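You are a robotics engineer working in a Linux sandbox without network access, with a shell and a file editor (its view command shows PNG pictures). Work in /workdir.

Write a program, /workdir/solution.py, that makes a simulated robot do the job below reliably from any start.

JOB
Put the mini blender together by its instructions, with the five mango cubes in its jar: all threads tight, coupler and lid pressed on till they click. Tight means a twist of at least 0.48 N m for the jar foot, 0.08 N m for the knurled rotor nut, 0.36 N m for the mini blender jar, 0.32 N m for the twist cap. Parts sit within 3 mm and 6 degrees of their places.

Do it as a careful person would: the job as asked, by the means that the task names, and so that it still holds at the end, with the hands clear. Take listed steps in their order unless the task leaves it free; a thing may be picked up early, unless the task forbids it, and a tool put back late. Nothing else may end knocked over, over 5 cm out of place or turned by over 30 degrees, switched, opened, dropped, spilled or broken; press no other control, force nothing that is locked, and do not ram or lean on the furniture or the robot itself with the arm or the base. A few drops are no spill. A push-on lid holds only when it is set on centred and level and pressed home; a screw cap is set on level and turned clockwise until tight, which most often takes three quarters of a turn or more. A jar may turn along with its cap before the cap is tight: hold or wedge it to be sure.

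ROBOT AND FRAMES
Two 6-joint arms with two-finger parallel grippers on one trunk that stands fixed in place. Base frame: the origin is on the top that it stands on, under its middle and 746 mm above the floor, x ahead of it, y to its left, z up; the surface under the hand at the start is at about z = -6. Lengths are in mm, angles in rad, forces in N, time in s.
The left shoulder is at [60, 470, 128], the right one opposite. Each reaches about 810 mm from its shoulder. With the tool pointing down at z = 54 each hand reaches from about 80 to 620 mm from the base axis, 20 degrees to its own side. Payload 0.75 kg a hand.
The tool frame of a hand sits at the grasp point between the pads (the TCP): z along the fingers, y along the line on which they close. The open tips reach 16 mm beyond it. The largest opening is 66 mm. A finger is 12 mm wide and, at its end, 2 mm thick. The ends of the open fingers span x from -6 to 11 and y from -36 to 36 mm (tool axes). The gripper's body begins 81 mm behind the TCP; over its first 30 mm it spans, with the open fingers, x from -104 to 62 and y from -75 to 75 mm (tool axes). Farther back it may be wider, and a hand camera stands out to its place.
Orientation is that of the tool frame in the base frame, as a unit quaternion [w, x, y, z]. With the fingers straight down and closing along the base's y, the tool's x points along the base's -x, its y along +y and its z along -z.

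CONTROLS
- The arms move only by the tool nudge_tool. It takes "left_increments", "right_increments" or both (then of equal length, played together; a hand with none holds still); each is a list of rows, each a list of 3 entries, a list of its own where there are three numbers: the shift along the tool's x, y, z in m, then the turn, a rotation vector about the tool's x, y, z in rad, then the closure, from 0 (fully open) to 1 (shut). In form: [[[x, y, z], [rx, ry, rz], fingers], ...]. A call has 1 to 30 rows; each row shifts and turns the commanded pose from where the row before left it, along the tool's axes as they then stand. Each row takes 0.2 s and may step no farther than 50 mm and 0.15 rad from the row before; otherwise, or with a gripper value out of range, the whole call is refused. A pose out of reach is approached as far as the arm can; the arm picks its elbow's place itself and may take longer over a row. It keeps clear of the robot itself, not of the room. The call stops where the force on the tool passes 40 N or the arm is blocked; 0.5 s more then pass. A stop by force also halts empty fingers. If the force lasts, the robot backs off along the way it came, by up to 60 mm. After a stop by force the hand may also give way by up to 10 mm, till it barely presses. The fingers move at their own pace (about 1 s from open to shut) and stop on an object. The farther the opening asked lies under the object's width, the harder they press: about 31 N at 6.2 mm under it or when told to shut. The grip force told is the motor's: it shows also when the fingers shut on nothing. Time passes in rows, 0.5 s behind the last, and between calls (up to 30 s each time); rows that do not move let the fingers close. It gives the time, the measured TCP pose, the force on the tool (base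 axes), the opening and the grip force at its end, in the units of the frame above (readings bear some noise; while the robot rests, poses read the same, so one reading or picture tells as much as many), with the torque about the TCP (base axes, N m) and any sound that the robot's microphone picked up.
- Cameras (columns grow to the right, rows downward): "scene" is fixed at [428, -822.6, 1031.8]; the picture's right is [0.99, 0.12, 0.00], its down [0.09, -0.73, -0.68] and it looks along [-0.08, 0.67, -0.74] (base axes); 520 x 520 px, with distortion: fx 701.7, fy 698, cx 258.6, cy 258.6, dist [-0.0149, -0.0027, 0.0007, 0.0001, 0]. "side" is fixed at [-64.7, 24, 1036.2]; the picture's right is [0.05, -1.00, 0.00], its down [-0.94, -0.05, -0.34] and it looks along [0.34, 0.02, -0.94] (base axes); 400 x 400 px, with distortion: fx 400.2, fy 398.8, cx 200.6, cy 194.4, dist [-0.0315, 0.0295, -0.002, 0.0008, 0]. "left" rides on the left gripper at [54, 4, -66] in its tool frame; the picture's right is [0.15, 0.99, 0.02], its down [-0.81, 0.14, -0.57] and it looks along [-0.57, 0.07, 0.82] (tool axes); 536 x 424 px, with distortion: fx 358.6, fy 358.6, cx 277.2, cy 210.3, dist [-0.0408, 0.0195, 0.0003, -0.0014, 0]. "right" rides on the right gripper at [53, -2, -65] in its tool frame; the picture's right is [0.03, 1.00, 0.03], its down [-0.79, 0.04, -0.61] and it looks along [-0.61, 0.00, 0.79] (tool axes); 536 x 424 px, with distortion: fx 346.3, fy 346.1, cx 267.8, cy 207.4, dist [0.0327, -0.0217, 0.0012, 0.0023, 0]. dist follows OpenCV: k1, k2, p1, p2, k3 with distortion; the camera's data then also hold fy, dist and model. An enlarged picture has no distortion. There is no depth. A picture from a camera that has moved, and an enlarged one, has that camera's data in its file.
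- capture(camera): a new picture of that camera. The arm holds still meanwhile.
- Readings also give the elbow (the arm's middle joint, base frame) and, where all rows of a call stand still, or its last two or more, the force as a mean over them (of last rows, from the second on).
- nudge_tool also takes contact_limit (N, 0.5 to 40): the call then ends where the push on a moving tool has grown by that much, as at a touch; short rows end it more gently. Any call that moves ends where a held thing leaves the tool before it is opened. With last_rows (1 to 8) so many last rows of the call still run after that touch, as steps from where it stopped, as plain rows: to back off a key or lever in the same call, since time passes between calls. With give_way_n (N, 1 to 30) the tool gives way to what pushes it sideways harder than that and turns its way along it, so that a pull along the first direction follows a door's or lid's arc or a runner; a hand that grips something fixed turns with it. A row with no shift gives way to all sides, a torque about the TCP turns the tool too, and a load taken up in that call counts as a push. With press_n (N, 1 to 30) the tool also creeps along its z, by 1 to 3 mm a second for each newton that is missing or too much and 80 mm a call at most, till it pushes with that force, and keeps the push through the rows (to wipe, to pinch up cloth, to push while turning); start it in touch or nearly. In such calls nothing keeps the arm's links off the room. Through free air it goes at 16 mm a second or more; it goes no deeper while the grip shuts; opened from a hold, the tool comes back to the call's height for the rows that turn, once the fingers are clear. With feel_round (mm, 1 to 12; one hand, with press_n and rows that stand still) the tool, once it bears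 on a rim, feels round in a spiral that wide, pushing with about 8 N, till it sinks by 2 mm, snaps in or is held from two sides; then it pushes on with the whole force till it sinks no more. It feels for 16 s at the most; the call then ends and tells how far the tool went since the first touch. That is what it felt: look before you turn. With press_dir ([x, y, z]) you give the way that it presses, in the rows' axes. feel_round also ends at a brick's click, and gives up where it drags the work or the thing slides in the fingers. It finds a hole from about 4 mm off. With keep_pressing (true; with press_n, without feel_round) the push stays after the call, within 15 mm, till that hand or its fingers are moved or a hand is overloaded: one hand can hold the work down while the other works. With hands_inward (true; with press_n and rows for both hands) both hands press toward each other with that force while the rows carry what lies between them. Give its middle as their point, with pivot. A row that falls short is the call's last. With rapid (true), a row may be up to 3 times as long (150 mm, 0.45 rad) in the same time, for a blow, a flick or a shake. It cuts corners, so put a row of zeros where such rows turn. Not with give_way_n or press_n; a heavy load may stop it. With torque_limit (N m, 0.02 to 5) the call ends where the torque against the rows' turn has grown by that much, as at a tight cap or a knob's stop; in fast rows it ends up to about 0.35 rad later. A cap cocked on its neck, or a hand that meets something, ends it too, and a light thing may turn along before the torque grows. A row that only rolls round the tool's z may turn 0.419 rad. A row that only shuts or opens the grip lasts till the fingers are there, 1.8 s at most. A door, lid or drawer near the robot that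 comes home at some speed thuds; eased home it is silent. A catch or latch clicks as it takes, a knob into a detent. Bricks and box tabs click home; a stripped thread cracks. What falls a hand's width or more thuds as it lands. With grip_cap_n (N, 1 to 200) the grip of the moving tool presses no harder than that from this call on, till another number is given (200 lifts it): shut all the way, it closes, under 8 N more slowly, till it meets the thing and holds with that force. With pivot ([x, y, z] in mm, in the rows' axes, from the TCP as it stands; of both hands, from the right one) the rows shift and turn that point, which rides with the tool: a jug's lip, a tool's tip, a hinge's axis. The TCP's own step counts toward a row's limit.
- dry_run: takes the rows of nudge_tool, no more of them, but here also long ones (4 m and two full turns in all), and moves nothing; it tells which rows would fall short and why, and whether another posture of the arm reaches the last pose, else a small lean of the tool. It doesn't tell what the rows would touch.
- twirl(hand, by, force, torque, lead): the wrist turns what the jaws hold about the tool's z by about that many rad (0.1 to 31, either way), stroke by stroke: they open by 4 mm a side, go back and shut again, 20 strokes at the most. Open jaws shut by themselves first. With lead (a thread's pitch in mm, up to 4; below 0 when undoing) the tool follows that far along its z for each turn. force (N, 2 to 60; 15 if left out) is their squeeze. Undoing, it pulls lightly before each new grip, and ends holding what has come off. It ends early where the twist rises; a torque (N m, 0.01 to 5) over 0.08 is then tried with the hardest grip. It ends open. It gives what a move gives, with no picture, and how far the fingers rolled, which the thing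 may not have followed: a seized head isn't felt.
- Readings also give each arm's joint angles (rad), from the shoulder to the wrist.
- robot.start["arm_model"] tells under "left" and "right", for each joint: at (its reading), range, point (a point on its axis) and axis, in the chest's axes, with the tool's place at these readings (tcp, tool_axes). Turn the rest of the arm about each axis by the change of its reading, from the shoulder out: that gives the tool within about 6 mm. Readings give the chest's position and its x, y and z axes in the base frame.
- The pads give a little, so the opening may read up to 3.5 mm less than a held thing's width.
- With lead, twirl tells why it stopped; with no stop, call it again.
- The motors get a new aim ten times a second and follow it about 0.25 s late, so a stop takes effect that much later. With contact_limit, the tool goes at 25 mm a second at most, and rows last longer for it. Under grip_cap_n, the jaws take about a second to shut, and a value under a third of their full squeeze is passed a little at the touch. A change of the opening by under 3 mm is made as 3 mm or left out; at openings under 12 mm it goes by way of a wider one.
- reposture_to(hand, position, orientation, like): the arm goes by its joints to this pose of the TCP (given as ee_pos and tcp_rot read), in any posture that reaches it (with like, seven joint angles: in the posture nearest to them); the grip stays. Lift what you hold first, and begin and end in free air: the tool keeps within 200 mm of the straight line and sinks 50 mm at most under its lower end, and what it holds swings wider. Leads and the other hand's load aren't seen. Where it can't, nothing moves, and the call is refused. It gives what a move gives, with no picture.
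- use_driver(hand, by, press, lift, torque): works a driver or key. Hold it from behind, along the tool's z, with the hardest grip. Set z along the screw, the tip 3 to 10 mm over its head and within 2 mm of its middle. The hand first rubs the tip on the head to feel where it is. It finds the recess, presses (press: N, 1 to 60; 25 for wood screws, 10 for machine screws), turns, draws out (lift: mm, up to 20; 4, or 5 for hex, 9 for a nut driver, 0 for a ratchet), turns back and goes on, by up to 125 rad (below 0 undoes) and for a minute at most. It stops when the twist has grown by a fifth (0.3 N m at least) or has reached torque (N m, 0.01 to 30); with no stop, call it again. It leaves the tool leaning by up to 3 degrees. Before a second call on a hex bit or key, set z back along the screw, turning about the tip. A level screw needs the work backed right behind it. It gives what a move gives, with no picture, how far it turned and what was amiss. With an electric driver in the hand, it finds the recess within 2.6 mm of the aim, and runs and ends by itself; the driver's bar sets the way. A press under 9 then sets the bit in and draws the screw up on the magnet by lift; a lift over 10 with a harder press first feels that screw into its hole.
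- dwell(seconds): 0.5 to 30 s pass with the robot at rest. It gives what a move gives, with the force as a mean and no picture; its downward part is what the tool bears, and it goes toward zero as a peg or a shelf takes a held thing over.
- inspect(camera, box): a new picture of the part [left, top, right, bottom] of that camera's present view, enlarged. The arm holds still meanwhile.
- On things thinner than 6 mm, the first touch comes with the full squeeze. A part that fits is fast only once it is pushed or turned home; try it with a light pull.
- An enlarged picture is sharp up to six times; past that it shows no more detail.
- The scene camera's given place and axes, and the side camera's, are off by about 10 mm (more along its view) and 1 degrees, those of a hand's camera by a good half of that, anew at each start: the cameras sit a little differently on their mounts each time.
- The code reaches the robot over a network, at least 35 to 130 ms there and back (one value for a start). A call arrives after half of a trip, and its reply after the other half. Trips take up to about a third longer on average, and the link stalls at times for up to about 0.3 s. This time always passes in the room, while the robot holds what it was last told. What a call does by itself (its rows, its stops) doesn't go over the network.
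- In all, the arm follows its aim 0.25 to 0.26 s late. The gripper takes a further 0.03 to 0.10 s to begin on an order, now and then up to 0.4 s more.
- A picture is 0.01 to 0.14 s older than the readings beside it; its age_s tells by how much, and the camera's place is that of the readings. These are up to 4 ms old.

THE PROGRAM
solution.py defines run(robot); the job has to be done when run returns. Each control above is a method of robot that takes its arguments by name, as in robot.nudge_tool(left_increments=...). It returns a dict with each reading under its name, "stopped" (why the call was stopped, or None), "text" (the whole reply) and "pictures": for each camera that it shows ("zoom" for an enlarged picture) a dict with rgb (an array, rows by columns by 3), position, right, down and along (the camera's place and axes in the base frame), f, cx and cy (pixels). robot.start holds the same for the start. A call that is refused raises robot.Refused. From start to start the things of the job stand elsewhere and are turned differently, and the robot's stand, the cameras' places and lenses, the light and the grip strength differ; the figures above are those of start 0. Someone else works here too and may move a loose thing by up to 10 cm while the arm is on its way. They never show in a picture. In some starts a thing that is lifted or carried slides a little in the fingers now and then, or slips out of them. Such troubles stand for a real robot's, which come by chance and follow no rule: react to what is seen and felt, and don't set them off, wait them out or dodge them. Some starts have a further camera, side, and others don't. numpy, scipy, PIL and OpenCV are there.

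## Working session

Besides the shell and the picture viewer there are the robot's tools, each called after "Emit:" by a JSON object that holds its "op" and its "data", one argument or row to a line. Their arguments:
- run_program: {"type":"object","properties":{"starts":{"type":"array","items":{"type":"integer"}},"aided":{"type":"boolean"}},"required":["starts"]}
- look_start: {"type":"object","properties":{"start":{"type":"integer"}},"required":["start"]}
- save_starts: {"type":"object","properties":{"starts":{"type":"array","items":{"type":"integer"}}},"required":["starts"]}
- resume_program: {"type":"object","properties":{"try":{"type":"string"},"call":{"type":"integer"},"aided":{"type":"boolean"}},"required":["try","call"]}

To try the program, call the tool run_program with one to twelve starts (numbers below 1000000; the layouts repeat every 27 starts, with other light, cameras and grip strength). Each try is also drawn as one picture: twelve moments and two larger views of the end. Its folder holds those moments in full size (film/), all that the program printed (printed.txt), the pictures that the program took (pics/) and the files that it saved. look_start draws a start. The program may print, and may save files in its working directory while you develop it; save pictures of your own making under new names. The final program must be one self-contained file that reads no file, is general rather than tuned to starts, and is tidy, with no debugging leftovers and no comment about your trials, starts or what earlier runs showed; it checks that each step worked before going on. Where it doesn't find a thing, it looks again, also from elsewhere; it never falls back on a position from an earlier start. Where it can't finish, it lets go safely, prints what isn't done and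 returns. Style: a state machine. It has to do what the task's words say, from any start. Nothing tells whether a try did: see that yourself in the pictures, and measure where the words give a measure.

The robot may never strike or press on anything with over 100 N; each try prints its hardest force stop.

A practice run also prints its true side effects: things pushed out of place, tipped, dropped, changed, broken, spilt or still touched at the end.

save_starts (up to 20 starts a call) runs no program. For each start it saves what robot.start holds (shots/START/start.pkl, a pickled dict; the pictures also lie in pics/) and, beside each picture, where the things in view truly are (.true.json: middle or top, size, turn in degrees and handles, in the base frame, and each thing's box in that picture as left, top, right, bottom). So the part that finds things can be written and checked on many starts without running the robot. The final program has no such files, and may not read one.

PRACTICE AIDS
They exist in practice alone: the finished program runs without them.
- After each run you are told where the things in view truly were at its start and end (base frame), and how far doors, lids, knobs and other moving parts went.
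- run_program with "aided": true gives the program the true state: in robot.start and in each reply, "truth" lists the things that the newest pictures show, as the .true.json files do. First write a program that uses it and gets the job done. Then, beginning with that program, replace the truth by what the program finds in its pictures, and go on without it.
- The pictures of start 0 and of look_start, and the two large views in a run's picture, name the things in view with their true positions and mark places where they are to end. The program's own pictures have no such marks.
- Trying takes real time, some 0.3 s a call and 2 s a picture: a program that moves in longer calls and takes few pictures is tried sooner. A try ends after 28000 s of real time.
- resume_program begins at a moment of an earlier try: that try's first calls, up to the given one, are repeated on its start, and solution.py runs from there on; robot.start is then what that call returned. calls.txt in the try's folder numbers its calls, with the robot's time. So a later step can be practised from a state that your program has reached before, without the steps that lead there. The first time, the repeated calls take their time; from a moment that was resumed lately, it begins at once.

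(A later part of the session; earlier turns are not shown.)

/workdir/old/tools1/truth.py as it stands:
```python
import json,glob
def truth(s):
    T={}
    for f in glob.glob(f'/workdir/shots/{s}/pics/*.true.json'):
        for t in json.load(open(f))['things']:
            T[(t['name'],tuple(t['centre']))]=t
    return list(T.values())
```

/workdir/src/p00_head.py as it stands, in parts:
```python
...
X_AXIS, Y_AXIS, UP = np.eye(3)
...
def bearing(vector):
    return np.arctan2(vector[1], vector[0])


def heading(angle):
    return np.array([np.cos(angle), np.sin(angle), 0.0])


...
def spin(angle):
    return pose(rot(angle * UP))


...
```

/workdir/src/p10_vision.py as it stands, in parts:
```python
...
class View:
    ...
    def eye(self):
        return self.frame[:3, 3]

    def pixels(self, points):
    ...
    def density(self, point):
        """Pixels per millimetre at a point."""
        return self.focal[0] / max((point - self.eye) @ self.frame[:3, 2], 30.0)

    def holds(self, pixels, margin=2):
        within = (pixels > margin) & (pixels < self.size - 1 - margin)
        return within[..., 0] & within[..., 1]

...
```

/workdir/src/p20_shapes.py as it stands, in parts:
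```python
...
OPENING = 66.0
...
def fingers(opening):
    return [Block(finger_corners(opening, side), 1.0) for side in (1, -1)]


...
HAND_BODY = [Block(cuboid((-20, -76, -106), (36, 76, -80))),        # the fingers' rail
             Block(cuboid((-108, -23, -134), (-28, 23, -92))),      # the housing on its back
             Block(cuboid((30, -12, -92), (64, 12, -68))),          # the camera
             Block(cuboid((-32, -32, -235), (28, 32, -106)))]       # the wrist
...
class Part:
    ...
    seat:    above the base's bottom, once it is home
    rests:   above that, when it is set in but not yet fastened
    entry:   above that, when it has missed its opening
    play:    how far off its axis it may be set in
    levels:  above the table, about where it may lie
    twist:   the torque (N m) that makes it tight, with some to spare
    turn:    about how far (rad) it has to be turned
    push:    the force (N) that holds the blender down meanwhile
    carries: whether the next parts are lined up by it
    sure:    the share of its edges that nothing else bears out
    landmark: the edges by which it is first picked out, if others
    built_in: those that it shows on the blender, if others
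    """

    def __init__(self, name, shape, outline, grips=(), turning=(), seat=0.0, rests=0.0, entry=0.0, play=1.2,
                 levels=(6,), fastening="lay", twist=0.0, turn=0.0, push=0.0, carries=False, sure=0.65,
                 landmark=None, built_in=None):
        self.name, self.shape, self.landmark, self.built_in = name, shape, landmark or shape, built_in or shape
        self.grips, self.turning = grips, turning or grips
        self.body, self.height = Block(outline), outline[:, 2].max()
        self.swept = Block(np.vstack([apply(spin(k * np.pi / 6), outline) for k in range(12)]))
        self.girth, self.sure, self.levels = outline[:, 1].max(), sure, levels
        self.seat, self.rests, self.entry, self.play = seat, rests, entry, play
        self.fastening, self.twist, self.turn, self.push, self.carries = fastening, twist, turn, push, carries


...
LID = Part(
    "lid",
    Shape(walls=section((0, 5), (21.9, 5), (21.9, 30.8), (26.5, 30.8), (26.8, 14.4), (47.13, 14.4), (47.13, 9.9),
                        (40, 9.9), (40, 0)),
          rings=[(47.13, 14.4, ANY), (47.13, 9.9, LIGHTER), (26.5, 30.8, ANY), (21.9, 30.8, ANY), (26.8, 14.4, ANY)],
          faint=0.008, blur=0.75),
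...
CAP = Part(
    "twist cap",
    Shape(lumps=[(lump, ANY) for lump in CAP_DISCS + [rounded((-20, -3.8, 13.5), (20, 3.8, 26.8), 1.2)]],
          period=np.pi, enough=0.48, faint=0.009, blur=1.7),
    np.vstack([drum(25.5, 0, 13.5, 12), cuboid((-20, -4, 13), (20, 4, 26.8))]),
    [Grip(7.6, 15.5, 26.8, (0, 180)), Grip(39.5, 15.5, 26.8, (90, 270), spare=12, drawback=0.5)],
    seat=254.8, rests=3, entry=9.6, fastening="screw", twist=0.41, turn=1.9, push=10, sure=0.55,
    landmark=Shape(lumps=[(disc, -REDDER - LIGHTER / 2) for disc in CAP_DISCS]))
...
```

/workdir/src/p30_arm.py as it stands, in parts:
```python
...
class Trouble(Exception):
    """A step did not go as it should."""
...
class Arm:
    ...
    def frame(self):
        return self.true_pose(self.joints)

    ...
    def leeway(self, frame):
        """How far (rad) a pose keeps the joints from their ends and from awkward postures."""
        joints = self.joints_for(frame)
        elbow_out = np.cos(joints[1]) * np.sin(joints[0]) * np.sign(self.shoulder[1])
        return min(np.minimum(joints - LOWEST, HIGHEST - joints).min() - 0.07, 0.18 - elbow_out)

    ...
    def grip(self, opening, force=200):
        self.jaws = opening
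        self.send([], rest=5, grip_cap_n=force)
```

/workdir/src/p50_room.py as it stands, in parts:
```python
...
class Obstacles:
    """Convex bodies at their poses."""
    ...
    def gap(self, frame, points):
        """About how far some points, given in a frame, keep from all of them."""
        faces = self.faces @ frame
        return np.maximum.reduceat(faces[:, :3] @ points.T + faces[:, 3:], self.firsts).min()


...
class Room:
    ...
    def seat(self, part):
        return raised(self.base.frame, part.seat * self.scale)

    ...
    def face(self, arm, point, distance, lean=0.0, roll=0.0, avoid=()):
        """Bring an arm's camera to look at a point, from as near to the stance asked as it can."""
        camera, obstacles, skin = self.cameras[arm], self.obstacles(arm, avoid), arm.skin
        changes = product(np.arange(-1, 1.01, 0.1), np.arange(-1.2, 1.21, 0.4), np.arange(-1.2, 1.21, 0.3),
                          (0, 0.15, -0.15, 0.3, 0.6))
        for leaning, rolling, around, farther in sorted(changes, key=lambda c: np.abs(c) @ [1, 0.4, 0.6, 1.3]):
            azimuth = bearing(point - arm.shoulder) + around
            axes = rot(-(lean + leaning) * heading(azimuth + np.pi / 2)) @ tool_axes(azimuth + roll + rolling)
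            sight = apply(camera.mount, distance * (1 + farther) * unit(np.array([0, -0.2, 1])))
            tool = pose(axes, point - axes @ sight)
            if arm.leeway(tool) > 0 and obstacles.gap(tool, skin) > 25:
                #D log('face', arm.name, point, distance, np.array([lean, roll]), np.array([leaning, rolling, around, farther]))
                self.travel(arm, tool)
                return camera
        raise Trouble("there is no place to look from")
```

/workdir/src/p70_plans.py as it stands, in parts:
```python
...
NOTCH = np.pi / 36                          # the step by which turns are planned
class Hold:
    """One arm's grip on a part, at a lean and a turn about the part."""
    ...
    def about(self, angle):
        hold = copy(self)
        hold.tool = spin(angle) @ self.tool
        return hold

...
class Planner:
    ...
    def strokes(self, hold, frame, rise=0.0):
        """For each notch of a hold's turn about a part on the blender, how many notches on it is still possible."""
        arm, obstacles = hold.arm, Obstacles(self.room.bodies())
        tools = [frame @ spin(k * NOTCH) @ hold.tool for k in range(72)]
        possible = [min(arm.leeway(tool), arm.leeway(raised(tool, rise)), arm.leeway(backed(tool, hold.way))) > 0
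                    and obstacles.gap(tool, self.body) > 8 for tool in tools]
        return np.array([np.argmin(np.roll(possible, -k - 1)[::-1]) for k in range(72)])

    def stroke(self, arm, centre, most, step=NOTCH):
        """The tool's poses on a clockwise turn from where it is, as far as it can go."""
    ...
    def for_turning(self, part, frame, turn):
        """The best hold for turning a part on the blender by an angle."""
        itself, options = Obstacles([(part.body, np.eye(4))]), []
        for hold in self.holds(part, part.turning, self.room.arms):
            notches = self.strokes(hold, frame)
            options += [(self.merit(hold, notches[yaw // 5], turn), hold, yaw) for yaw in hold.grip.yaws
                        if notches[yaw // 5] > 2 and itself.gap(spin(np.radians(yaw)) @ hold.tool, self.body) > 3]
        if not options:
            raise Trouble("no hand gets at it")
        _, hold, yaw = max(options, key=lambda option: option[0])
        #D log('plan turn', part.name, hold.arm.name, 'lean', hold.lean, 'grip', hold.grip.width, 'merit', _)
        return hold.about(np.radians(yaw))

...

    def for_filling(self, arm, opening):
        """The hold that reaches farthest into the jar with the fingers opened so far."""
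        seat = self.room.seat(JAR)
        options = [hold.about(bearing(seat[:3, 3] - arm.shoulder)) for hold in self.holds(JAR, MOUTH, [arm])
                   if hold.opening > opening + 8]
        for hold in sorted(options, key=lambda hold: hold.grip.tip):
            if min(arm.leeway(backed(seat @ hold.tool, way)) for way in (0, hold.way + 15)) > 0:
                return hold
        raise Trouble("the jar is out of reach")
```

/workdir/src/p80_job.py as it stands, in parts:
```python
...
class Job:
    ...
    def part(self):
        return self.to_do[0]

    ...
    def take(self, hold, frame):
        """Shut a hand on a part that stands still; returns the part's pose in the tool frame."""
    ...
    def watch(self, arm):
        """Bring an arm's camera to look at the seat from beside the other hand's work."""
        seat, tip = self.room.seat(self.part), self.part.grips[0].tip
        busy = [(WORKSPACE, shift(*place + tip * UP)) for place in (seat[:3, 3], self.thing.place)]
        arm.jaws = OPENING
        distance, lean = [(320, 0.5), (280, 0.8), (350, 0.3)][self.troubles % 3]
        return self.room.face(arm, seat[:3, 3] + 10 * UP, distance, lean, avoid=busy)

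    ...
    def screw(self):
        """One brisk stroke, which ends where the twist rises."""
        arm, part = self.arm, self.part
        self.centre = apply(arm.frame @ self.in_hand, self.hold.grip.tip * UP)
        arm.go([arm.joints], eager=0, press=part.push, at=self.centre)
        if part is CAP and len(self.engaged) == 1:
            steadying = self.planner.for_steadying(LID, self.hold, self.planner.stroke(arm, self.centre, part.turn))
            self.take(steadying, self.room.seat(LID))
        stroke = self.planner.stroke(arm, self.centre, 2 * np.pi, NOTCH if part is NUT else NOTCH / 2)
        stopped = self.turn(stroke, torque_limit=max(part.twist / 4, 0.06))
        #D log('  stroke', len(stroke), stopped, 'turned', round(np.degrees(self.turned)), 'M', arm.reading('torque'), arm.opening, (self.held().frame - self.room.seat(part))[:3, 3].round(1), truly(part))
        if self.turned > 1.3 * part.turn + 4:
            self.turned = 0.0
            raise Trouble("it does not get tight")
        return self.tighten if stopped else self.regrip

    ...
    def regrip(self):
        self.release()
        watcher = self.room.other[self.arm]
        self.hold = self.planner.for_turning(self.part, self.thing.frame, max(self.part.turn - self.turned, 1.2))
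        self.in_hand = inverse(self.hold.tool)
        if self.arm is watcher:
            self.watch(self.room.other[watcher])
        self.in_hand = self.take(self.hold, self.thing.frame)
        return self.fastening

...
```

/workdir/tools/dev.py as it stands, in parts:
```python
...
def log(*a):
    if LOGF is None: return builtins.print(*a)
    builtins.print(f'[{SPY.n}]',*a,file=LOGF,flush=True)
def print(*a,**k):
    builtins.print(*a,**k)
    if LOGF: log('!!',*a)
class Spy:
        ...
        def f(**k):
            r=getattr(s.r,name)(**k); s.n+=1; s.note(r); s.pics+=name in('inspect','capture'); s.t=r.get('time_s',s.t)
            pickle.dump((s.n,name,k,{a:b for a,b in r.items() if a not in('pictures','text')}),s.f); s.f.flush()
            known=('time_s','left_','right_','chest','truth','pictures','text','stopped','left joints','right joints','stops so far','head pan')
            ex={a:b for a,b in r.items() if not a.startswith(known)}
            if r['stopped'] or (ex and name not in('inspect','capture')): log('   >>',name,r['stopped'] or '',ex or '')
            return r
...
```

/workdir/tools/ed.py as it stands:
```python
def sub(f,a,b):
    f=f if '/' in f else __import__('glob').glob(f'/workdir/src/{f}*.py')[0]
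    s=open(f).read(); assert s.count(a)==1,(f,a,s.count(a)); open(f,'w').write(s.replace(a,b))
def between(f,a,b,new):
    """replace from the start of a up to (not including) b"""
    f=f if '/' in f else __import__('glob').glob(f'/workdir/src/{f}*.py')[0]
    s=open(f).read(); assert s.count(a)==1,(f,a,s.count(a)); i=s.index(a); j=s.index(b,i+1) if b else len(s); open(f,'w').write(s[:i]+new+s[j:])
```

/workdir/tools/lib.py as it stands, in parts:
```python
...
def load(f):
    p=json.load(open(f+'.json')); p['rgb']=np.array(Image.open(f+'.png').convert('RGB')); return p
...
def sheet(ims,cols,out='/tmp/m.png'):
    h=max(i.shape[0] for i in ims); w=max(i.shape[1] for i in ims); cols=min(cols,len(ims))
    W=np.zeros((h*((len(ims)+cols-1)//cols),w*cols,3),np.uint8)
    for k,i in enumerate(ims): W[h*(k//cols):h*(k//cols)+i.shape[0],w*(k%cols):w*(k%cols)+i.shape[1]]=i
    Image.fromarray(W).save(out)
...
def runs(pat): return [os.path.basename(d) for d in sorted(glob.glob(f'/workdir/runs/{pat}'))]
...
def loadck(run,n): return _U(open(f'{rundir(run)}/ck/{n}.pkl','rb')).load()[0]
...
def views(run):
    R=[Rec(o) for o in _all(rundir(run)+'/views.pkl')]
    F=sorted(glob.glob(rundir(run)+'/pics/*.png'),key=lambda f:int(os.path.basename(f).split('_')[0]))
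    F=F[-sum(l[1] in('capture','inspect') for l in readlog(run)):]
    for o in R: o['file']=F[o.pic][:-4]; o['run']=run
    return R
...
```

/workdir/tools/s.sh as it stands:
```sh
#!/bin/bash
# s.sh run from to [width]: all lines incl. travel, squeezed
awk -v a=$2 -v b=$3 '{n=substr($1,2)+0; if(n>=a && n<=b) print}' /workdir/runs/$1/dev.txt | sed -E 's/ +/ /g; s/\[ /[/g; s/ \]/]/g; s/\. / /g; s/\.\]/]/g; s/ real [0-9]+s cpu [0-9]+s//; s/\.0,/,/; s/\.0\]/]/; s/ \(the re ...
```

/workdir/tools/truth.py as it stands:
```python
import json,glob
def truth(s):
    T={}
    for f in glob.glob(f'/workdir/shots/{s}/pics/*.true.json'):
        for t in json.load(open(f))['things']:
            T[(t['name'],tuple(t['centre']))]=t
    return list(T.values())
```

View /tmp/m.png

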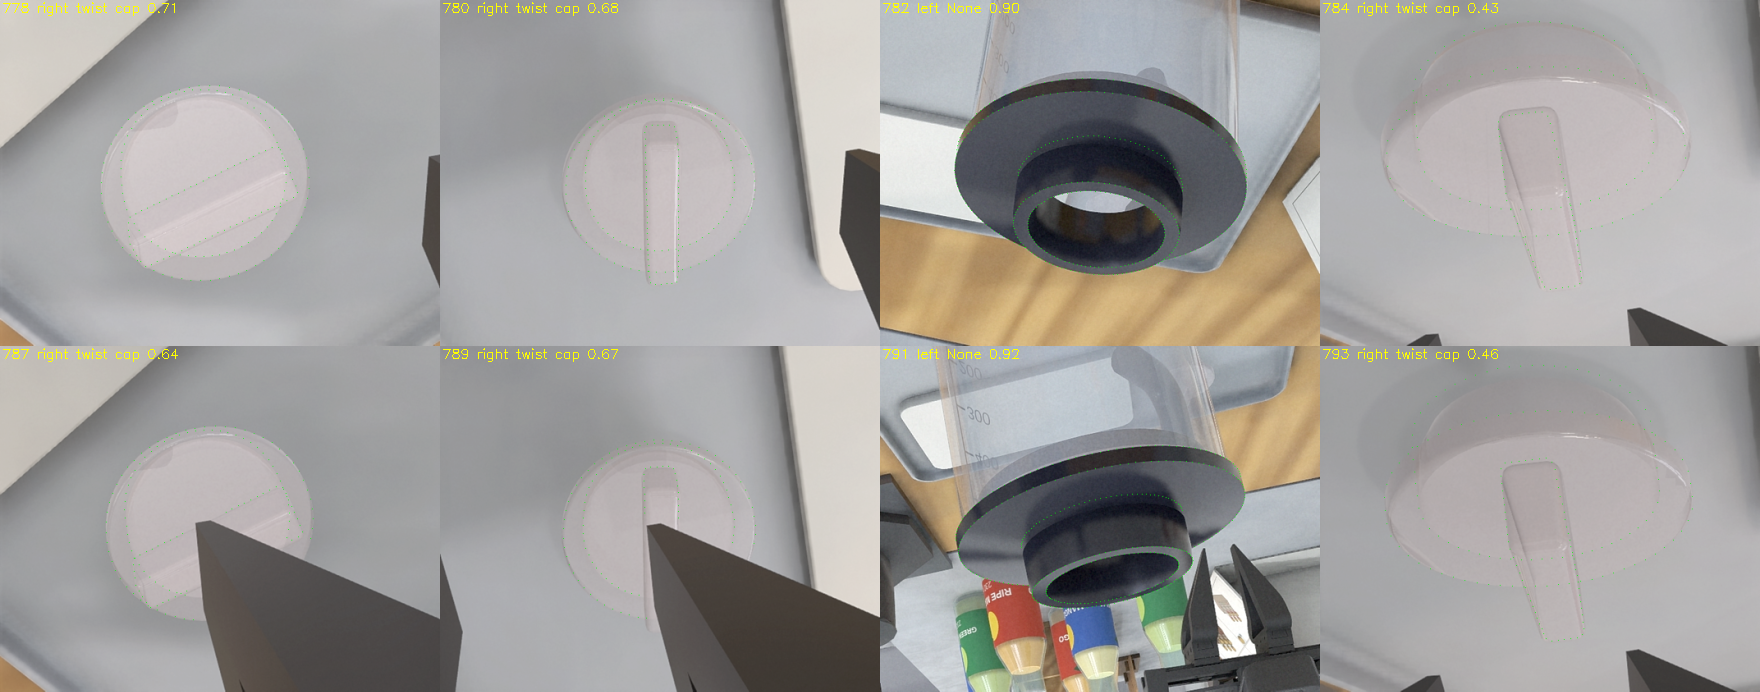

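```bash
cd /workdir && grep -h -B1 "not where it was" runs/05[123]*/dev.txt | grep unseen | awk '{$1="";print}' | sort | uniq -c; tools/s.sh 053_start27 1030 1250 190 | grep "plan\|!!\|stroke\|gripped\|take"; echo; tools/s.sh 053_start22 196 275 230 | grep -v "travel\|face"; echo; tools/s.sh 053_start61 825 875 230 | grep -v "travel\|face"
```

```text
      1  unseen left coupler 0.36
      1  unseen left coupler 0.39
      1  unseen left rotor 0.14
      1  unseen left rotor 0.17
      1  unseen left rotor 0.42
      1  unseen left rotor 0.43
      1  unseen left rotor 0.51
      1  unseen right mango cube 0.01
      1  unseen right mango cube 0.02
      1  unseen right mango cube 0.41
      1  unseen right mango cube 0.43
      1  unseen right twist cap 0.38
      2  unseen right twist cap 0.43
      5  unseen right twist cap 0.44
      2  unseen right twist cap 0.45
      1  unseen right twist cap 0.46
[1032] gripped 54.5 54.7 [-0.8 -0.5 -0.1] [-0.6 -0 -1]
[1033] stroke 26 stopped in row 21 (right hand): the torque grew by the amount asked; the commanded pose is now the measured one turned 49 M [-0.26 -0.04 -0.22] 8.0 [-0.1 -0.8 -1.8] TRUE [0 
[1057] plan turn twist cap left lean -1.0 grip 7.6 merit -0.2782695236039694
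[1062] take twist cap at [427.3 69.9 259.9] off [9.3 0.9 2.9] 0.85
[1070] gripped 8.1 7.8 [1.1 1 0.9] [0.6 0.8 0.9]
[1071] !! twist cap, screw: the other hand does not get at the lid
[1086] plan turn twist cap left lean -1.0 grip 7.6 merit -0.2782695236039694
[1090] take twist cap at [427.5 70.4 259.6] off [9.5 1.4 2.6] 0.82
[1095] gripped 8.1 7.8 [-0.5 0.4 -0.4] [-0.4 0.3 0.1]
[1096] !! twist cap, screw: the other hand does not get at the lid
[1111] plan turn twist cap left lean 1.0 grip 7.6 merit 0.10000000000000009
[1113] take twist cap at [427.7 70.3 259.3] off [9.7 1.3 2.3] 0.68
[1118] gripped 8.2 7.8 [0.1 -0.2 0.2] [-0 0.2 0.2]
[1119] !! twist cap, screw: the other hand does not get at the lid
[1133] plan turn twist cap left lean 1.0 grip 7.6 merit 0.10000000000000009
[1135] take twist cap at [427.4 70.2 259.2] off [9.4 1.2 2.2] 0.67
[1140] gripped 8.1 7.8 [-0.9 -0.8 1.2] [-1 -0.3 1.3]
[1141] !! twist cap, screw: the other hand does not get at the lid
[1156] plan turn twist cap left lean 1.0 grip 7.6 merit 0.10000000000000009
[1158] take twist cap at [427.2 70.3 259.2] off [9.2 1.3 2.2] 0.69
[1167] gripped 8.1 7.8 [0.2 -0.3 -1.8] [-0.1 0.5 -0.7]
[1168] !! twist cap, screw: the other hand does not get at the lid
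[1182] plan turn twist cap left lean 1.0 grip 7.6 merit 0.10000000000000009
[1184] take twist cap at [427.4 70.4 259.3] off [9.4 1.4 2.3] 0.69
[1189] gripped 8.1 7.8 [-0.8 -0.5 0.3] [-0.4 0.3 1.3]
[1190] !! twist cap, screw: the other hand does not get at the lid
[1204] plan turn twist cap left lean 1.0 grip 7.6 merit 0.10000000000000009
[1206] take twist cap at [427.4 70.4 259.3] off [9.4 1.4 2.3] 0.64
[1215] gripped 8.1 7.8 [0.8 -0.8 -0] [0.8 -0.5 -0]
[1219] take lid at [429.8 69.6 240] off [11.8 0.6 5] 0.85
[1228] gripped 53.8 54.7 [-2.4 3.5 -1.5] [-1.7 2.4 -2.1]
[1229] stroke 57 stopped in row 3 (left hand): the torque grew by the amount asked; the commanded pose is now the measured one turned 70 M [-0.15 0.02 -0.17] 8.1 [-0.1 2.3 -1] TRUE [-1 2 0.6

[199] measure jar foot rel [0.1 0.1 1.1] tilt [0 -0.2] | moved [-0.3 0 0] own [-0.1 -0.3 -0.4](0.89) [0 0.1 -0](0.97) other [1.9 1.5 0.2](0.87) [1.1 0.7 0.7](0.92) TRUE [0 0 -1.5] yaw -34 tilt 0 base yaw 26 tilt 0 [329, 12]
[199] plan turn jar foot left lean 0.4 grip 76 merit 1.6999999999999997
[201] take jar foot at [327.1 11.1 81.6] off [-1.9 -0.9 3.9] 0.84
[207] gripped 60.1 61.3 [-0.3 0.9 1.2] [-0.6 0.4 1.2]
[207] == jar foot:screw sim 391s
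[209] stroke 61 stopped in row 29 (left hand): the torque grew by the amount asked; the commanded pose is now the measured one turned 71 M [0.33 0.32 -0.32] 60.3 [0.1 -0.7 0.2] TRUE [0 0 -2] yaw -104 tilt 0 base yaw 26 tilt 0 [329
[209] == jar foot:tighten sim 402s
[232] tight ... (0.65, 90), (0.66, 91), (0.64, 93), (0.66, 94), (0.7, 95), (0.78, 96)] 60.6 TRUE [0 0 -1.5] yaw -128 tilt 1 base yaw 22 tilt 0 [331, 15]
[232] == jar foot:check sim 421s
[239] measure jar foot rel [2 3.1 -2.5] tilt [0 -0.2] | moved [0.1 -0.3 -1.2] own [-0.3 0.5 0.1](0.87) [0.3 -0.5 2](0.70) other [1.7 2.6 0.9](0.87) [2.8 4.9 -1.2](0.92) TRUE [0 0 -2.5] yaw -128 tilt 0 base yaw 22 tilt 0 [331, 16]
[239] !! jar foot, check: it does not sit right
[239] == jar foot:recover sim 427s
[239] == jar foot:review sim 427s
[243] seat at [329.1 15.7 -5.3] off [-1.9 -0.3 3.7] 0.99
[247] located jar foot at [328.9 14.3 81.2] off [-2.1 -1.7 4.5]
[247] == jar foot:regrip sim 453s
[251] measure jar foot rel [0.2 0.2 -0] tilt [-0 -0.3] | moved [0.4 0.3 -0.1] own [0.1 -0.1 -0.5](0.87) [-0.1 0 0.6](0.98) other [0.6 2.1 0.8](0.89) [-0.3 1.3 1](0.99) TRUE [0 0 -2.5] yaw -128 tilt 0 base yaw 22 tilt 0 [331, 16]
[251] plan turn jar foot left lean 0.4 grip 76 merit 1.0
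[253] take jar foot at [329.1 14.5 80.7] off [-1.9 -1.5 3.9] 0.83
[264] gripped 62.4 61.3 [-0.4 -0.4 -1.2] [-0.6 0.5 -1.5]
[264] == jar foot:screw sim 475s
[266] stroke 71 stopped in row 5 (left hand): the torque grew by the amount asked; the commanded pose is now the measured one turned 103 M [0.07 0.17 0.03] 63.7 [-5.1 -1.1 -0.2] TRUE [0 0 -2.5] yaw -128 tilt 0 base yaw 21 tilt 0 [
[266] == jar foot:tighten sim 478s
[273] tight ... (0.39, 103), (0.36, 105), (0.46, 105), (0.57, 106), (0.68, 107), (0.71, 107)] 64.2 TRUE [0 0 -2.5] yaw -130 tilt 0 base yaw 20 tilt 0 [329, 16]
[273] == jar foot:check sim 485s

[826] unseen right stack 0.0
[828] measure lid rel [-0.1 -0.5 12.8] tilt [-0.1 -0.2] | moved [-0 0.2 0.1] own [0 0.4 -0.5](0.89) -- other [-0.6 -1.5 0.7](0.89) [-0.1 -2.2 -0.6](0.76) TRUE [0 -2 11.3] yaw -105 tilt 0 base yaw 170 tilt 0 [299, -13]
[828] == lid:lower sim 1541s
[829] lower 6.5 reached 7.7 [0.3 0.6] TRUE [0 -2 6.3]
[830] lower 1.5 reached 6.6 [0.8 0.4] TRUE [-1 -2 4.8]
[831] lower -3.5 reached 4.6 [1 -0] TRUE [-1 -2 1.8]
[833] unseen right stack 0.0
[835] measure lid rel [-0.2 -0.3 3.8] tilt [-1.4 2.2] | moved [0.3 -1.5 -0.2] own [0 0.3 -0.4](0.89) -- other [-0.5 -1.5 0.8](0.91) [-0.1 -2.4 -0](0.85) TRUE [-1 -2 1.8] yaw -106 tilt 3 base yaw 170 tilt 0 [299, -13]
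[835] == lid:press sim 1548s
[836] press 12 [0.6 1.9 8.9] [-0.51 -1.27 3.65]
[837] press 20 [7.4 13.6 23.9] [-0.65 -1.62 3.76]
[838] press 26 [2.2 3.7 22.8] [-0.66 -2.01 3.56]
[839] !! lid, press: it does not click
[839] == lid:recover sim 1556s
[842] == lid:review sim 1561s
[846] seat at [307.2 -7.7 -10.2] off [8.2 5.3 -0.5] 0.86
[850] located lid at [305.8 -6.5 226.9] off [6.8 6.5 0.2]
[850] == lid:regrip sim 1584s
[854] measure lid rel [0.1 -0.1 0.7] tilt [0 0.2] | moved [0 -0.2 0.3] own [-0.1 0.4 -0.6](0.94) [-0.1 0.3 0.2](0.72) other [1.5 0.2 1.3](0.89) [1.5 -1 0.6](0.86) TRUE [0 0 0.8] yaw -113 tilt 0 base yaw 170 tilt 0 [299, -13]
[854] plan turn lid left lean 0.4 grip 53 merit 1.0
[857] take lid at [305.3 -7.8 226.6] off [6.3 5.2 -0.1] 0.9
[862] gripped 53.5 53.5 [0.2 0.4 0.1] [-0.5 0.3 0.4]
[862] == lid:press sim 1605s
[863] press 12 [-2.1 4.4 16.1] [-0.07 -1.14 -0.28]
[864] >> nudge_tool {'heard': 'snap'}
[864] press 20 snap [-2.5 3.2 23.7] [-0.47 -0.58 -1.29]
[864] == lid:check sim 1608s
[869] unseen left stack 0.0
[871] measure lid rel [0.6 -1.6 0.4] tilt [-0.1 0.1] | moved [-0.1 -0.3 0.3] own [0.2 -0.1 -0.3](0.89) -- other [0.1 1.5 0.4](0.98) [-0.2 1.6 -0](0.86) TRUE [0 0 -0.2] yaw -113 tilt 0 base yaw 170 tilt 0 [299, -13]
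[871] == lid:go_on sim 1613s
[871] == twist cap:find sim 1613s
[875] located twist cap at [353.3 -313.8 -5.4] off [11.3 6.2 0.3]
[875] == twist cap:pick sim 1629s
[875] plan twist cap right lean 0.6 merit 1.25
```

```bash
cd /workdir && tools/s.sh 053_start27 975 1060 330 | grep -v "face"; grep "tight" runs/053_start27/dev.txt | tail -4 | cut -c1-420; grep -h "measure twist" runs/053*/dev.txt | sed -E 's/.*own (--|[^(]*\(([0-9.]+)\)).*other (--|[^(]*\(([0-9.]+)\)).*/\2,\4/' | tr '\n' ' '; grep -h "take twist" runs/053*/dev.txt | awk '{print $NF}' | sort -n | tr '\n' ' '
```

```text
[976] measure twist cap rel [-2.8 -0.2 28.1] tilt [-0.7 1] | moved [0.4 0.6 -0.3] own [-0.2 0.3 0](0.66) [0.2 -0.2 0.6](0.98) other [5.9 -7.3 -4.6](0.55) [-1.9 0.2 -0.6](0.89) TRUE [-3 1 28.1] yaw 79 tilt 1 base yaw 27 tilt 0 [418, 69] lid yaw -127
[976] == twist cap:put_back sim 1845s
[976] travel right [455.13 -245.46 51.17] level 360 spare 4 34
[982] == twist cap:find sim 1865s
[982] travel right [433.35 -224.77 120.55] level 0 spare 3 14
[984] travel right [435.04 -264.18 118.35] level 0 spare 62 24
[986] located twist cap at [452.9 -240.3 0.3] off [10.9 1.7 2.3]
[986] == twist cap:pick sim 1875s
[986] plan twist cap right lean 0.9 merit -0.88
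[986] travel left [263.23 145.73 338.47] level 0 spare 96 9
[988] seat at [428.7 71.1 -2.6] off [10.7 2.1 3.4] 0.89
[988] travel right [420 -228.35 51.75] level 0 spare 1 35
[991] take twist cap at [452.2 -242.6 0.1] off [10.2 -0.6 2.1] 0.63
[999] gripped 7.9 7.8 [0.2 -0.5 -0.3] [-0.2 -1.1 -0.2]
[1000] == twist cap:place sim 1901s
[1000] travel right [429.52 75.84 314.33] level 360 spare 4 33
[1006] measure twist cap rel [-4.6 0.1 29.2] tilt [-0.3 0.1] | moved [0.3 1.8 -0.3] own [-0 -0.6 0.1](0.63) [0 -0.1 0.3](0.99) other [-1.5 1.9 -0.5](0.62) [-0.3 1.2 -0.9](0.89) TRUE [-4 0 29.6] yaw 79 tilt 1 base yaw 27 tilt 0 [418, 69] lid yaw -127
[1012] measure twist cap rel [0.3 0.6 13.4] tilt [-1.1 0.8] | moved [-0.1 0.6 0.2] own [-0.2 2.2 -0.7](0.67) [0 -0.6 0.5](0.90) other [10 -4 -3.1](0.65) [-0.3 1.2 -0.2](0.85) TRUE [1 1 13.1] yaw 80 tilt 1 base yaw 27 tilt 0 [418, 69] lid yaw -127
[1012] == twist cap:lower sim 1919s
[1013] lower 8.0 reached 6.8 [0.4 0.6] TRUE [0 -2 5.6]
[1014] lower 3.0 reached 1.6 [0.7 -0.5] TRUE [0 0 1.1]
[1015] lower -2.0 reached 1.6 [0.9 -0.3] TRUE [0 0 1.1]
[1019] measure twist cap rel [-0.4 0.5 0.6] tilt [-0.3 -0.7] | moved [0.5 -0.8 -0.4] own [0.3 -0.8 0.2](0.78) [-0 -0.3 0.2](0.75) other [-1 1.8 -0.6](0.67) [-0.6 1.7 -0.7](0.79) TRUE [0 0 1.1] yaw 86 tilt 0 base yaw 27 tilt 0 [418, 69] lid yaw -127
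[1019] == twist cap:screw sim 1926s
[1020] travel left [457.78 118.53 294.56] level 0 spare 11 32
[1023] take lid at [427.5 69.2 239.2] off [9.5 0.2 4.2] 0.8
[1032] gripped 54.5 54.7 [-0.8 -0.5 -0.1] [-0.6 -0 -1]
[1033] stroke 26 stopped in row 21 (right hand): the torque grew by the amount asked; the commanded pose is now the measured one turned 49 M [-0.26 -0.04 -0.22] 8.0 [-0.1 -0.8 -1.8] TRUE [0 0 1.1] yaw 38 tilt 0 base yaw 27 tilt 0 [419, 69] lid yaw -127
[1033] == twist cap:tighten sim 1961s
[1047] not tight ... (0.35, 59), (0.36, 60), (0.39, 61), (0.39, 62), (0.37, 64), (0.4, 65)] 8.0 TRUE [1 0 0.1] yaw 24 tilt 0 base yaw 27 tilt 0 [418, 69] lid yaw -127
[1047] == twist cap:regrip sim 1973s
[1057] measure twist cap rel [0.2 -1.1 -1.2] tilt [0.2 0.4] | moved [-3.3 0.1 1.9] own [3 0.9 -1.3](0.72) [-2 -0.5 1.1](0.53) other [2.9 2.7 1.7](0.89) [2.9 0.9 0.2](0.80) TRUE [0 0 0.1] yaw 24 tilt 0 base yaw 27 tilt 0 [418, 69] lid yaw -127
[1057] plan turn twist cap left lean -1.0 grip 7.6 merit -0.2782695236039694
[1057] travel right [297.39 -84.29 369.47] level 0 spare 4 9
[1058] travel left [385.35 50.15 311.67] level 400 spare 3 50
[1033] == twist cap:tighten sim 1961s real 2591s cpu 233s
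[1047]   not tight [(0.21, 50), (0.24, 51), (0.2, 53), (0.27, 54), (0.28, 55), (0.3, 56), (0.32, 57), (0.35, 59), (0.36, 60), (0.39, 61), (0.39, 62), (0.37, 64), (0.4, 65)] 8.0 TRUE [1.  0.  0.1] yaw 24 tilt 0 base yaw 27 tilt 0 [418.0, 69.0] lid yaw -127
[1229] == twist cap:tighten sim 2362s real 3108s cpu 282s
[1240]   tight [(0.49, 71), (0.51, 72), (0.51, 73), (0.54, 74), (0.51, 75), (0.54, 76), (0.56, 77), (0.61, 79), (0.62, 80), (0.7, 81)] 8.8 TRUE [-1.   2.   0.6] yaw 10 tilt 1 base yaw 26 tilt 1 [418.0, 69.0] lid yaw -131
0.76,0.59 0.77,0.68 0.72,0.68 0.77,0.83 0.87,0.90 0.82,0.76 0.82,0.75 0.88,0.85 0.87,0.82 0.74,0.77 0.70,0.71 0.86,0.82 0.81,0.89 0.61,0.70 0.67,0.69 0.72,0.83 0.81,0.75 0.66,0.64 0.68,0.70 0.81,0.81 0.77,0.83 0.72,0.70 0.79,0.66 0.76,0.63 0.95,0.78 0.87,0.91 0.66,0.73 0.68,0.77 0.79,0.89 0.78,0.81 0.56,0.73 0.57,0.78 0.73,0.87 0.70,0.75 0.66,0.55 0.63,0.62 0.67,0.65 0.78,0.67 0.72,0.89 0.82,0.83 0.81,0.85 0.85,0.85 0.81,0.84 0.85,0.84 0.86,0.88 0.72,0.86 0.72,0.76 0.64,0.77 0.82,0.83 0.80,0.82 0.70,0.68 0.69,0.80 0.81,0.90 0.75,0.76 0.49 0.49 0.51 0.54 0.55 0.58 0.59 0.61 0.61 0.62 0.63 0.63 0.64 0.67 0.68 0.69 0.69 0.74 0.82 0.85 
```

```bash
cd /workdir && ls runs/053_start27/ck | sort -n | awk '$1+0>1040' | tr '\n' ' '; cat > /tmp/a.py <<'E'
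exec(open('/workdir/tools/lib.py').read())
job=loadck('053_start27',1070); room=job.room; P=job.planner; frame=job.thing.frame; part=CAP
print(frame[:3,3],room.base.place,np.degrees(bearing(frame[:3,0])),[np.degrees(a.errors[:6]) for a in room.arms])
itself=Obstacles([(part.body,np.eye(4))])
for hold in P.holds(part,part.turning,room.arms):
    n=P.strokes(hold,frame)
    if n.any(): print(hold.arm.name,hold.lean,hold.grip.width,'max',n.max(),[n[y//5] for y in hold.grip.yaws])
for arm in room.arms:
    for lean in(-.9,-1.1,-1.3,-1.5,.9,1.1):
        h=Hold(arm,LID,LID.grips[0],lean,room.scale); print(arm.name,lean,np.flatnonzero(P.strokes(h,room.seat(LID)))*5)
E
python3 /tmp/a.py
```

```text
1047.pkl 1070.pkl 1071.pkl 1074.pkl 1082.pkl 1095.pkl 1096.pkl 1099.pkl 1107.pkl 1118.pkl 1119.pkl 1122.pkl 1129.pkl 1140.pkl 1141.pkl 1144.pkl 1152.pkl 1167.pkl 1168.pkl 1171.pkl 1178.pkl 1189.pkl 1190.pkl 1193.pkl 1200.pkl 1215.pkl 1229.pkl 1240.pkl 1250.pkl [425.19  67.46 259.89] [424.99  68.56  -1.75] -156.51432412970712 [array([ 0.1 , -0.07, -0.49, -0.06, -1.95,  0.06]), array([ 0.74,  0.04, -0.45, -2.12, -2.89,  5.53])]
left 0.4 7.6 max 8 [np.int64(0), np.int64(0)]
left 0.4 39.5 max 8 [np.int64(1), np.int64(0)]
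left -0.4 7.6 max 4 [np.int64(0), np.int64(0)]
left -0.4 39.5 max 4 [np.int64(0), np.int64(3)]
left 0.5 7.6 max 17 [np.int64(0), np.int64(0)]
left 0.5 39.5 max 17 [np.int64(5), np.int64(0)]
left -0.5 7.6 max 8 [np.int64(0), np.int64(0)]
left -0.5 39.5 max 8 [np.int64(0), np.int64(6)]
left 0.6 7.6 max 21 [np.int64(0), np.int64(0)]
left 0.6 39.5 max 21 [np.int64(7), np.int64(0)]
left -0.6 7.6 max 9 [np.int64(0), np.int64(0)]
left -0.6 39.5 max 9 [np.int64(0), np.int64(8)]
left 0.7 7.6 max 24 [np.int64(0), np.int64(0)]
left 0.7 39.5 max 24 [np.int64(9), np.int64(0)]
left -0.7 7.6 max 11 [np.int64(0), np.int64(0)]
left -0.7 39.5 max 11 [np.int64(0), np.int64(9)]
left 0.8 7.6 max 26 [np.int64(0), np.int64(0)]
right 0.8 7.6 max 8 [np.int64(0), np.int64(0)]
left 0.8 39.5 max 26 [np.int64(10), np.int64(0)]
right 0.8 39.5 max 8 [np.int64(0), np.int64(0)]
left -0.8 7.6 max 12 [np.int64(0), np.int64(0)]
right -0.8 7.6 max 4 [np.int64(0), np.int64(0)]
left -0.8 39.5 max 12 [np.int64(0), np.int64(10)]
right -0.8 39.5 max 4 [np.int64(0), np.int64(0)]
left 0.9 7.6 max 27 [np.int64(0), np.int64(0)]
right 0.9 7.6 max 14 [np.int64(0), np.int64(1)]
left 0.9 39.5 max 27 [np.int64(10), np.int64(0)]
right 0.9 39.5 max 14 [np.int64(0), np.int64(0)]
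left -0.9 7.6 max 13 [np.int64(0), np.int64(0)]
right -0.9 7.6 max 6 [np.int64(1), np.int64(0)]
left -0.9 39.5 max 13 [np.int64(0), np.int64(11)]
right -0.9 39.5 max 6 [np.int64(0), np.int64(0)]
left 1.0 7.6 max 28 [np.int64(0), np.int64(0)]
right 1.0 7.6 max 16 [np.int64(0), np.int64(2)]
left 1.0 39.5 max 28 [np.int64(11), np.int64(0)]
right 1.0 39.5 max 16 [np.int64(0), np.int64(0)]
left -1.0 7.6 max 14 [np.int64(14), np.int64(0)]
right -1.0 7.6 max 8 [np.int64(3), np.int64(0)]
left -1.0 39.5 max 14 [np.int64(0), np.int64(11)]
right -1.0 39.5 max 8 [np.int64(0), np.int64(0)]
left -0.9 [ 65  70  75  80  85  90  95 100 105 110 115 120 125 140 145 150 155 160 165 170 175 180 185 190 195 200]
left -1.1 [ 60  65  70  75  80  85  90  95 100 105 110 115 120 125 135 140 145 150 155 160 165 170 175 180 185 190 195 200 205]
left -1.3 [ 60  65  70  75  80  85 180 185 190 195 200 205]
left -1.5 []
left 0.9 [  0   5  10  15  20 245 250 255 260 265 270 275 280 285 290 295 300 305 310 315 320 325 330 335 340 345 350 355]
left 1.1 [  0   5  10  15  20  25 240 245 250 255 260 265 270 275 280 285 290 295 300 305 310 315 320 325 330 335 340 345 350 355]
right -0.9 [200 205 210 215 220 225 240 245 250 255 260 265 270 275]
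right -1.1 [190 195 200 205 210 215 220 225 230 240 245 250 255 260 265 270 275 280 285]
right -1.3 [180 185 190 195 200 205 210 215 265 270 275 280 285 290]
right -1.5 []
right 0.9 [20 25 30 35 40 45 50 55 60 65 70 75 80 85 90]
right 1.1 [ 10  15  20  25  30  35  40  45  50  55  60  65  70  75  80  85  90  95 100]
```

```bash
cd /workdir && cat > /tmp/e.py <<'E'
exec(open('/workdir/tools/ed.py').read())
between('p70','''        if not options:
            raise Trouble("no hand gets at it")''','    def for_filling','''        for _, hold, yaw in sorted(options, key=lambda option: -option[0]):
            hold = hold.about(np.radians(yaw))
            tools = [frame @ spin(-k * NOTCH) @ hold.tool for k in range(-1, 4)]
            if not part.held_under or self.for_steadying(hold, tools, len(tools)):
                #D log('plan turn', part.name, hold.arm.name, 'lean', hold.lean, 'grip', hold.grip.width, 'merit', _)
                return hold
        raise Trouble("no hand gets at it")

    def for_steadying(self, turner, tools, at_least=1):
        """The other hand's hold on the part under the one being turned, if it has one.

        It is clear of as many of the turning hand's poses as it can be."""
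        room, part, options = self.room, turner.part.held_under, [(-np.inf, None)]
        seat = room.seat(part)
        turning = [Obstacles([(block, tool) for block in HAND_BODY + fingers(turner.loose)]) for tool in tools]
        for lean in (-0.9, -1.1, -1.3):
            hold = Hold(room.other[turner.arm], part, part.grips[0], lean, room.scale)
            skin = np.vstack([self.body] + [finger.skin for finger in fingers(hold.opening)])
            for k in np.flatnonzero(self.strokes(hold, seat)):
                option = hold.about(k * NOTCH)
                gaps = np.minimum.accumulate([hand.gap(seat @ option.tool, skin) for hand in turning])
                if np.sum(gaps > 0) >= at_least:
                    options.append((np.clip(gaps, -1, 8).sum() + hold.arm.leeway(seat @ option.tool) + lean, option))
        return max(options, key=lambda option: option[0])[1]

''')
between('p80','        if part is CAP and len(self.engaged) == 1:','        stroke = self.planner.stroke(arm, self.centre, 2 * np.pi','''        if part.held_under and len(self.engaged) == 1:
            steadying = self.planner.for_steadying(self.hold, self.planner.stroke(arm, self.centre, part.turn)[::2])
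            if not steadying:
                raise Trouble(f"the other hand does not get at the {part.held_under.name}")
            self.take(steadying, self.room.seat(part.held_under))
''')
sub('p20','''    carries: whether''','''    held_under: the part that the other hand keeps from turning along
    carries: whether''')
sub('p20','''push=0.0, carries=False, sure=0.65,
                 landmark=None, built_in=None):''','''push=0.0, held_under=None, carries=False,
                 sure=0.65, landmark=None, built_in=None):''')
sub('p20','''        self.fastening, self.twist, self.turn, self.push, self.carries = fastening, twist, turn, push, carries
''','''        self.fastening, self.twist, self.turn, self.push = fastening, twist, turn, push
        self.held_under, self.carries = held_under, carries
''')
sub('p20','turn=1.9, push=10, sure=0.55,','turn=1.9, push=10, held_under=LID, sure=0.55,')
sub('p20','period=np.pi, enough=0.48, faint=0.009','period=np.pi, enough=0.36, vague=0.3, faint=0.009')
sub('p80','max(self.part.turn - self.turned, 1.2))','max(self.part.turn - self.turned, 0.7))')
sub('p50','''        camera, obstacles, skin = self.cameras[arm], self.obstacles(arm, avoid), arm.skin
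''','''        arm.jaws = OPENING
        camera, obstacles, skin = self.cameras[arm], self.obstacles(arm, avoid), arm.skin
''')
sub('p80','''        arm.jaws = OPENING
        distance, lean''','''        distance, lean''')
E
python3 /tmp/e.py; cat > /tmp/a.py <<'E'
exec(open('/workdir/tools/lib.py').read())
for run,n in (('053_start27',1070),('052_start1',847)):
  job=loadck(run,n); room=job.room; P=job.planner; frame=job.thing.frame
  for a in range(0,180,15):
    t=time.time()
    try:
        h=P.for_turning(CAP,frame@spin(np.radians(a)),.7); f=frame@spin(np.radians(a))
        s=P.for_steadying(h,[f@spin(-k*NOTCH)@h.tool for k in range(0,8,2)])
        print(a,h.arm.name,h.lean,h.grip.width,P.strokes(h,f)[0],'steady',s.lean,round(time.time()-t,1))
    except Trouble as e: print(a,e)
E
python3 /tmp/a.py
```

```text
0 right -1.0 7.6 3 steady -1.3 2.6
15 right -1.0 7.6 6 steady -1.1 2.1
30 left 0.4 39.5 7 steady -1.3 1.7
45 right 0.9 7.6 10 steady -0.9 1.7
60 right 0.9 7.6 13 steady -0.9 1.5
75 left -0.6 7.6 5 steady -0.9 1.5
90 left -0.6 7.6 8 steady -1.1 1.4
105 left 0.7 7.6 12 steady -1.1 1.4
120 left 0.5 7.6 11 steady -1.1 1.4
135 left 0.5 7.6 14 steady -1.1 1.4
150 left 0.5 7.6 17 steady -1.3 1.4
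165 left 0.7 7.6 24 steady -1.3 1.4
0 left 0.1 7.6 3 steady -1.1 2.3
15 left 0.1 7.6 6 steady -1.1 2.1
30 left 0.1 7.6 9 steady -1.1 2.0
45 left 0.1 7.6 12 steady -1.1 1.9
60 left 0.1 7.6 15 steady -1.1 1.9
75 left 0.1 7.6 18 steady -1.1 2.0
90 left 0.1 7.6 21 steady -1.1 2.0
105 left 0.1 7.6 24 steady -1.3 2.0
120 left 0.1 7.6 27 steady -1.3 2.0
135 left 0.1 7.6 30 steady -1.3 2.0
150 left 0.1 7.6 33 steady -1.3 1.9
165 right -0.7 7.6 3 steady -0.9 2.8
```

```bash
cd /workdir && for r in 053_start61 053_start18 052_start1 052_start53 053_start16; do echo $r; grep -m1 -A8 "plan turn jar foot" runs/$r/dev.txt | grep "plan\|stroke\|tight \[\|gripped" | sed -E 's/stopped in row [0-9]+ \((left|right) hand\): the torque grew by the amount asked; the commanded pose is now the measured one//' | cut -c1-560; done
```

```text
053_start61
[175] plan turn jar foot left lean 0.4 grip 76 merit 1.6999999999999997
[183]   gripped 61.1 60.9 [-1.3 -0.9  0.7] [-0.3 -0.   0.6]
[185]   stroke 61  turned 75 M [-0.34 -0.26  0.14] 61.1 [-0.   0.5  0.3] TRUE [ 0.  0. -2.] yaw 77 tilt 0 base yaw 178 tilt 0 [294.0, -10.0]
[200]   tight [(0.4, 75), (0.49, 76), (0.5, 77), (0.53, 78), (0.54, 80), (0.56, 80), (0.63, 81), (0.63, 83), (0.67, 84), (0.56, 86), (0.5, 87), (0.65, 88), (0.66, 89), (0.72, 90)] 61.7 TRUE [ 0.  0. -2.] yaw 62 tilt 0 base yaw 175 tilt 0 [295.0, -9.0]
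053_start18
[214] plan turn jar foot left lean 0.4 grip 76 merit 1.6999999999999997
[224]   gripped 62.7 58.5 [-0.2 -0.  -5. ] [ 0.8 -0.9 -4.7]
[226]   stroke 68  turned 66 M [ 0.3   0.13 -0.25] 62.7 [ 1.   1.1 -1.6] TRUE [ 0.   0.  -1.9] yaw 83 tilt 0 base yaw -130 tilt 0 [321.0, 50.0]
[252]   tight [(0.28, 67), (0.28, 68), (0.35, 69), (0.31, 70), (0.37, 72), (0.43, 72), (0.49, 74), (0.51, 75), (0.46, 76), (0.54, 77), (0.55, 78), (0.56, 79), (0.56, 81), (0.62, 82), (0.55, 83), (0.66, 84), (0.63, 85), (0.63, 86), (0.67, 87), (0.65, 89), (0.66, 90), (0.66, 91), (0.66, 91), (0.68, 93), (0.71, 94)] 61.6 TRUE [ 0.   0.  -1.9] yaw 61 tilt 0 base yaw -130 tilt 0 [321.0, 50.0]
052_start1
[174] plan turn jar foot left lean 0.4 grip 76 merit 1.6999999999999997
[188]   gripped 59.8 59.3 [ 0.2 -0.7  0. ] [ 0.1  0.1 -0.5]
[190]   stroke 62  turned 69 M [-0.41 -0.25  0.12] 59.8 [-0.3 -0.1 -0. ] TRUE [ 0.   0.  -2.2] yaw -127 tilt 0 base yaw 100 tilt 0 [315.0, 88.0]
[210]   tight [(0.29, 70), (0.41, 71), (0.4, 72), (0.5, 73), (0.49, 74), (0.52, 75), (0.5, 77), (0.51, 78), (0.55, 79), (0.61, 80), (0.56, 82), (0.57, 82), (0.63, 83), (0.58, 85), (0.69, 86), (0.67, 87), (0.62, 88), (0.66, 89), (0.59, 90)] 59.8 TRUE [ 0.   0.  -2.2] yaw -148 tilt 0 base yaw 96 tilt 0 [318.0, 90.0]
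052_start53
[178] plan turn jar foot left lean 0.4 grip 76 merit 1.6999999999999997
[185]   gripped 59.7 58.6 [-0.2  0.3 -0. ] [0.1 0.4 0.1]
[187]   stroke 67  turned 69 M [-0.23 -0.26  0.04] 59.7 [ 0.7 -0.4 -0.1] TRUE [ 0.   0.  -1.2] yaw 51 tilt 0 base yaw -136 tilt 0 [326.0, 58.0]
[205]   tight [(0.29, 69), (0.36, 71), (0.38, 72), (0.36, 73), (0.39, 74), (0.44, 76), (0.47, 77), (0.49, 78), (0.55, 79), (0.56, 80), (0.58, 81), (0.61, 82), (0.65, 84), (0.7, 85), (0.7, 86), (0.68, 87), (0.72, 88)] 60.1 TRUE [ 0.  -1.  -1.7] yaw 33 tilt 0 base yaw -136 tilt 0 [326.0, 58.0]
053_start16
[190] plan turn jar foot left lean 0.4 grip 76 merit 1.6999999999999997
[198]   gripped 60.3 60.8 [-0.3  0.4  0.9] [-0.9  0.3  1.3]
[200]   stroke 60  turned 71 M [ 0.12  0.4  -0.25] 60.3 [ 0.7 -0.3  0.4] TRUE [ 0.   0.  -1.8] yaw 90 tilt 0 base yaw -65 tilt 0 [319.0, 2.0]
[222]   tight [(0.29, 71), (0.34, 73), (0.36, 74), (0.36, 75), (0.43, 76), (0.38, 78), (0.44, 78), (0.47, 80), (0.53, 81), (0.5, 82), (0.53, 83), (0.62, 85), (0.55, 86), (0.57, 87), (0.54, 88), (0.6, 90), (0.64, 90), (0.61, 91), (0.62, 92), (0.66, 94), (0.71, 95)] 60.7 TRUE [ 0.   0.  -2.3] yaw 67 tilt 0 base yaw -68 tilt 0 [320.0, 5.0]
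```

```bash
cd /workdir; ls shots/0 shots/0/pics; python3 - <<'E'
import json,glob
for s in (0,5,11):
    for f in sorted(glob.glob(f'/workdir/shots/{s}/pics/*.true.json')):
        T=json.load(open(f)); T=T if isinstance(T,list) else T.get('things',T)
        print(s,f[-22:],[ (t['name'],t.get('box')) for t in T if 'leaflet' in t['name']])
E
```

```text
shots/0:
pics
start.pkl

shots/0/pics:
000_left.json
000_left.png
000_left.true.json
000_right.json
000_right.png
000_right.true.json
000_scene.json
000_scene.png
000_scene.true.json
000_side.json
000_side.png
000_side.true.json
0 ics/000_left.true.json []
0 cs/000_right.true.json []
0 cs/000_scene.true.json []
0 ics/000_side.true.json []
5 ics/000_left.true.json []
5 cs/000_right.true.json []
5 cs/000_scene.true.json []
5 ics/000_side.true.json []
11 ics/000_left.true.json []
11 cs/000_right.true.json []
11 cs/000_scene.true.json []
11 ics/000_side.true.json []
```

```bash
cd /workdir && cat > /tmp/a.py <<'E'
exec(open('/workdir/tools/lib.py').read())
# rectified leaflet from the scan views of each run
ims=[]
for r in runs('053*')+runs('052*')[:4]:
    best=(0,None)
    V=views(r); T=[o.truth['mini blender leaflet'] for o in V if 'mini blender leaflet' in o.truth]
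    if not T: continue
    t=T[0]; c=np.array(t['centre'],float); u=heading(np.radians(t['yaw'])); u*=-np.sign(u[1]); w=np.cross(UP,u)*np.cos(.73)+UP*np.sin(.73)
    gx,gy=np.meshgrid(np.linspace(-205,205,470),np.linspace(200,-200,400)); P=c+gx[...,None]*u+gy[...,None]*w
    for o in V:
        if o.kind=='scan':
            v=o.view; s=v.holds(v.pixels(P[::20,::20])).mean()*v.density(c)**.3
            if s>best[0]: best=(s,v)
    v=best[1]; im=cv2.remap(v.rgb,v.pixels(P).astype(np.float32),None,cv2.INTER_CUBIC); cv2.putText(im,r,(2,12),0,.45,(255,0,0)); ims.append(im)
sheet(ims,4)
E
python3 /tmp/a.py
```

```text
(no output)
```

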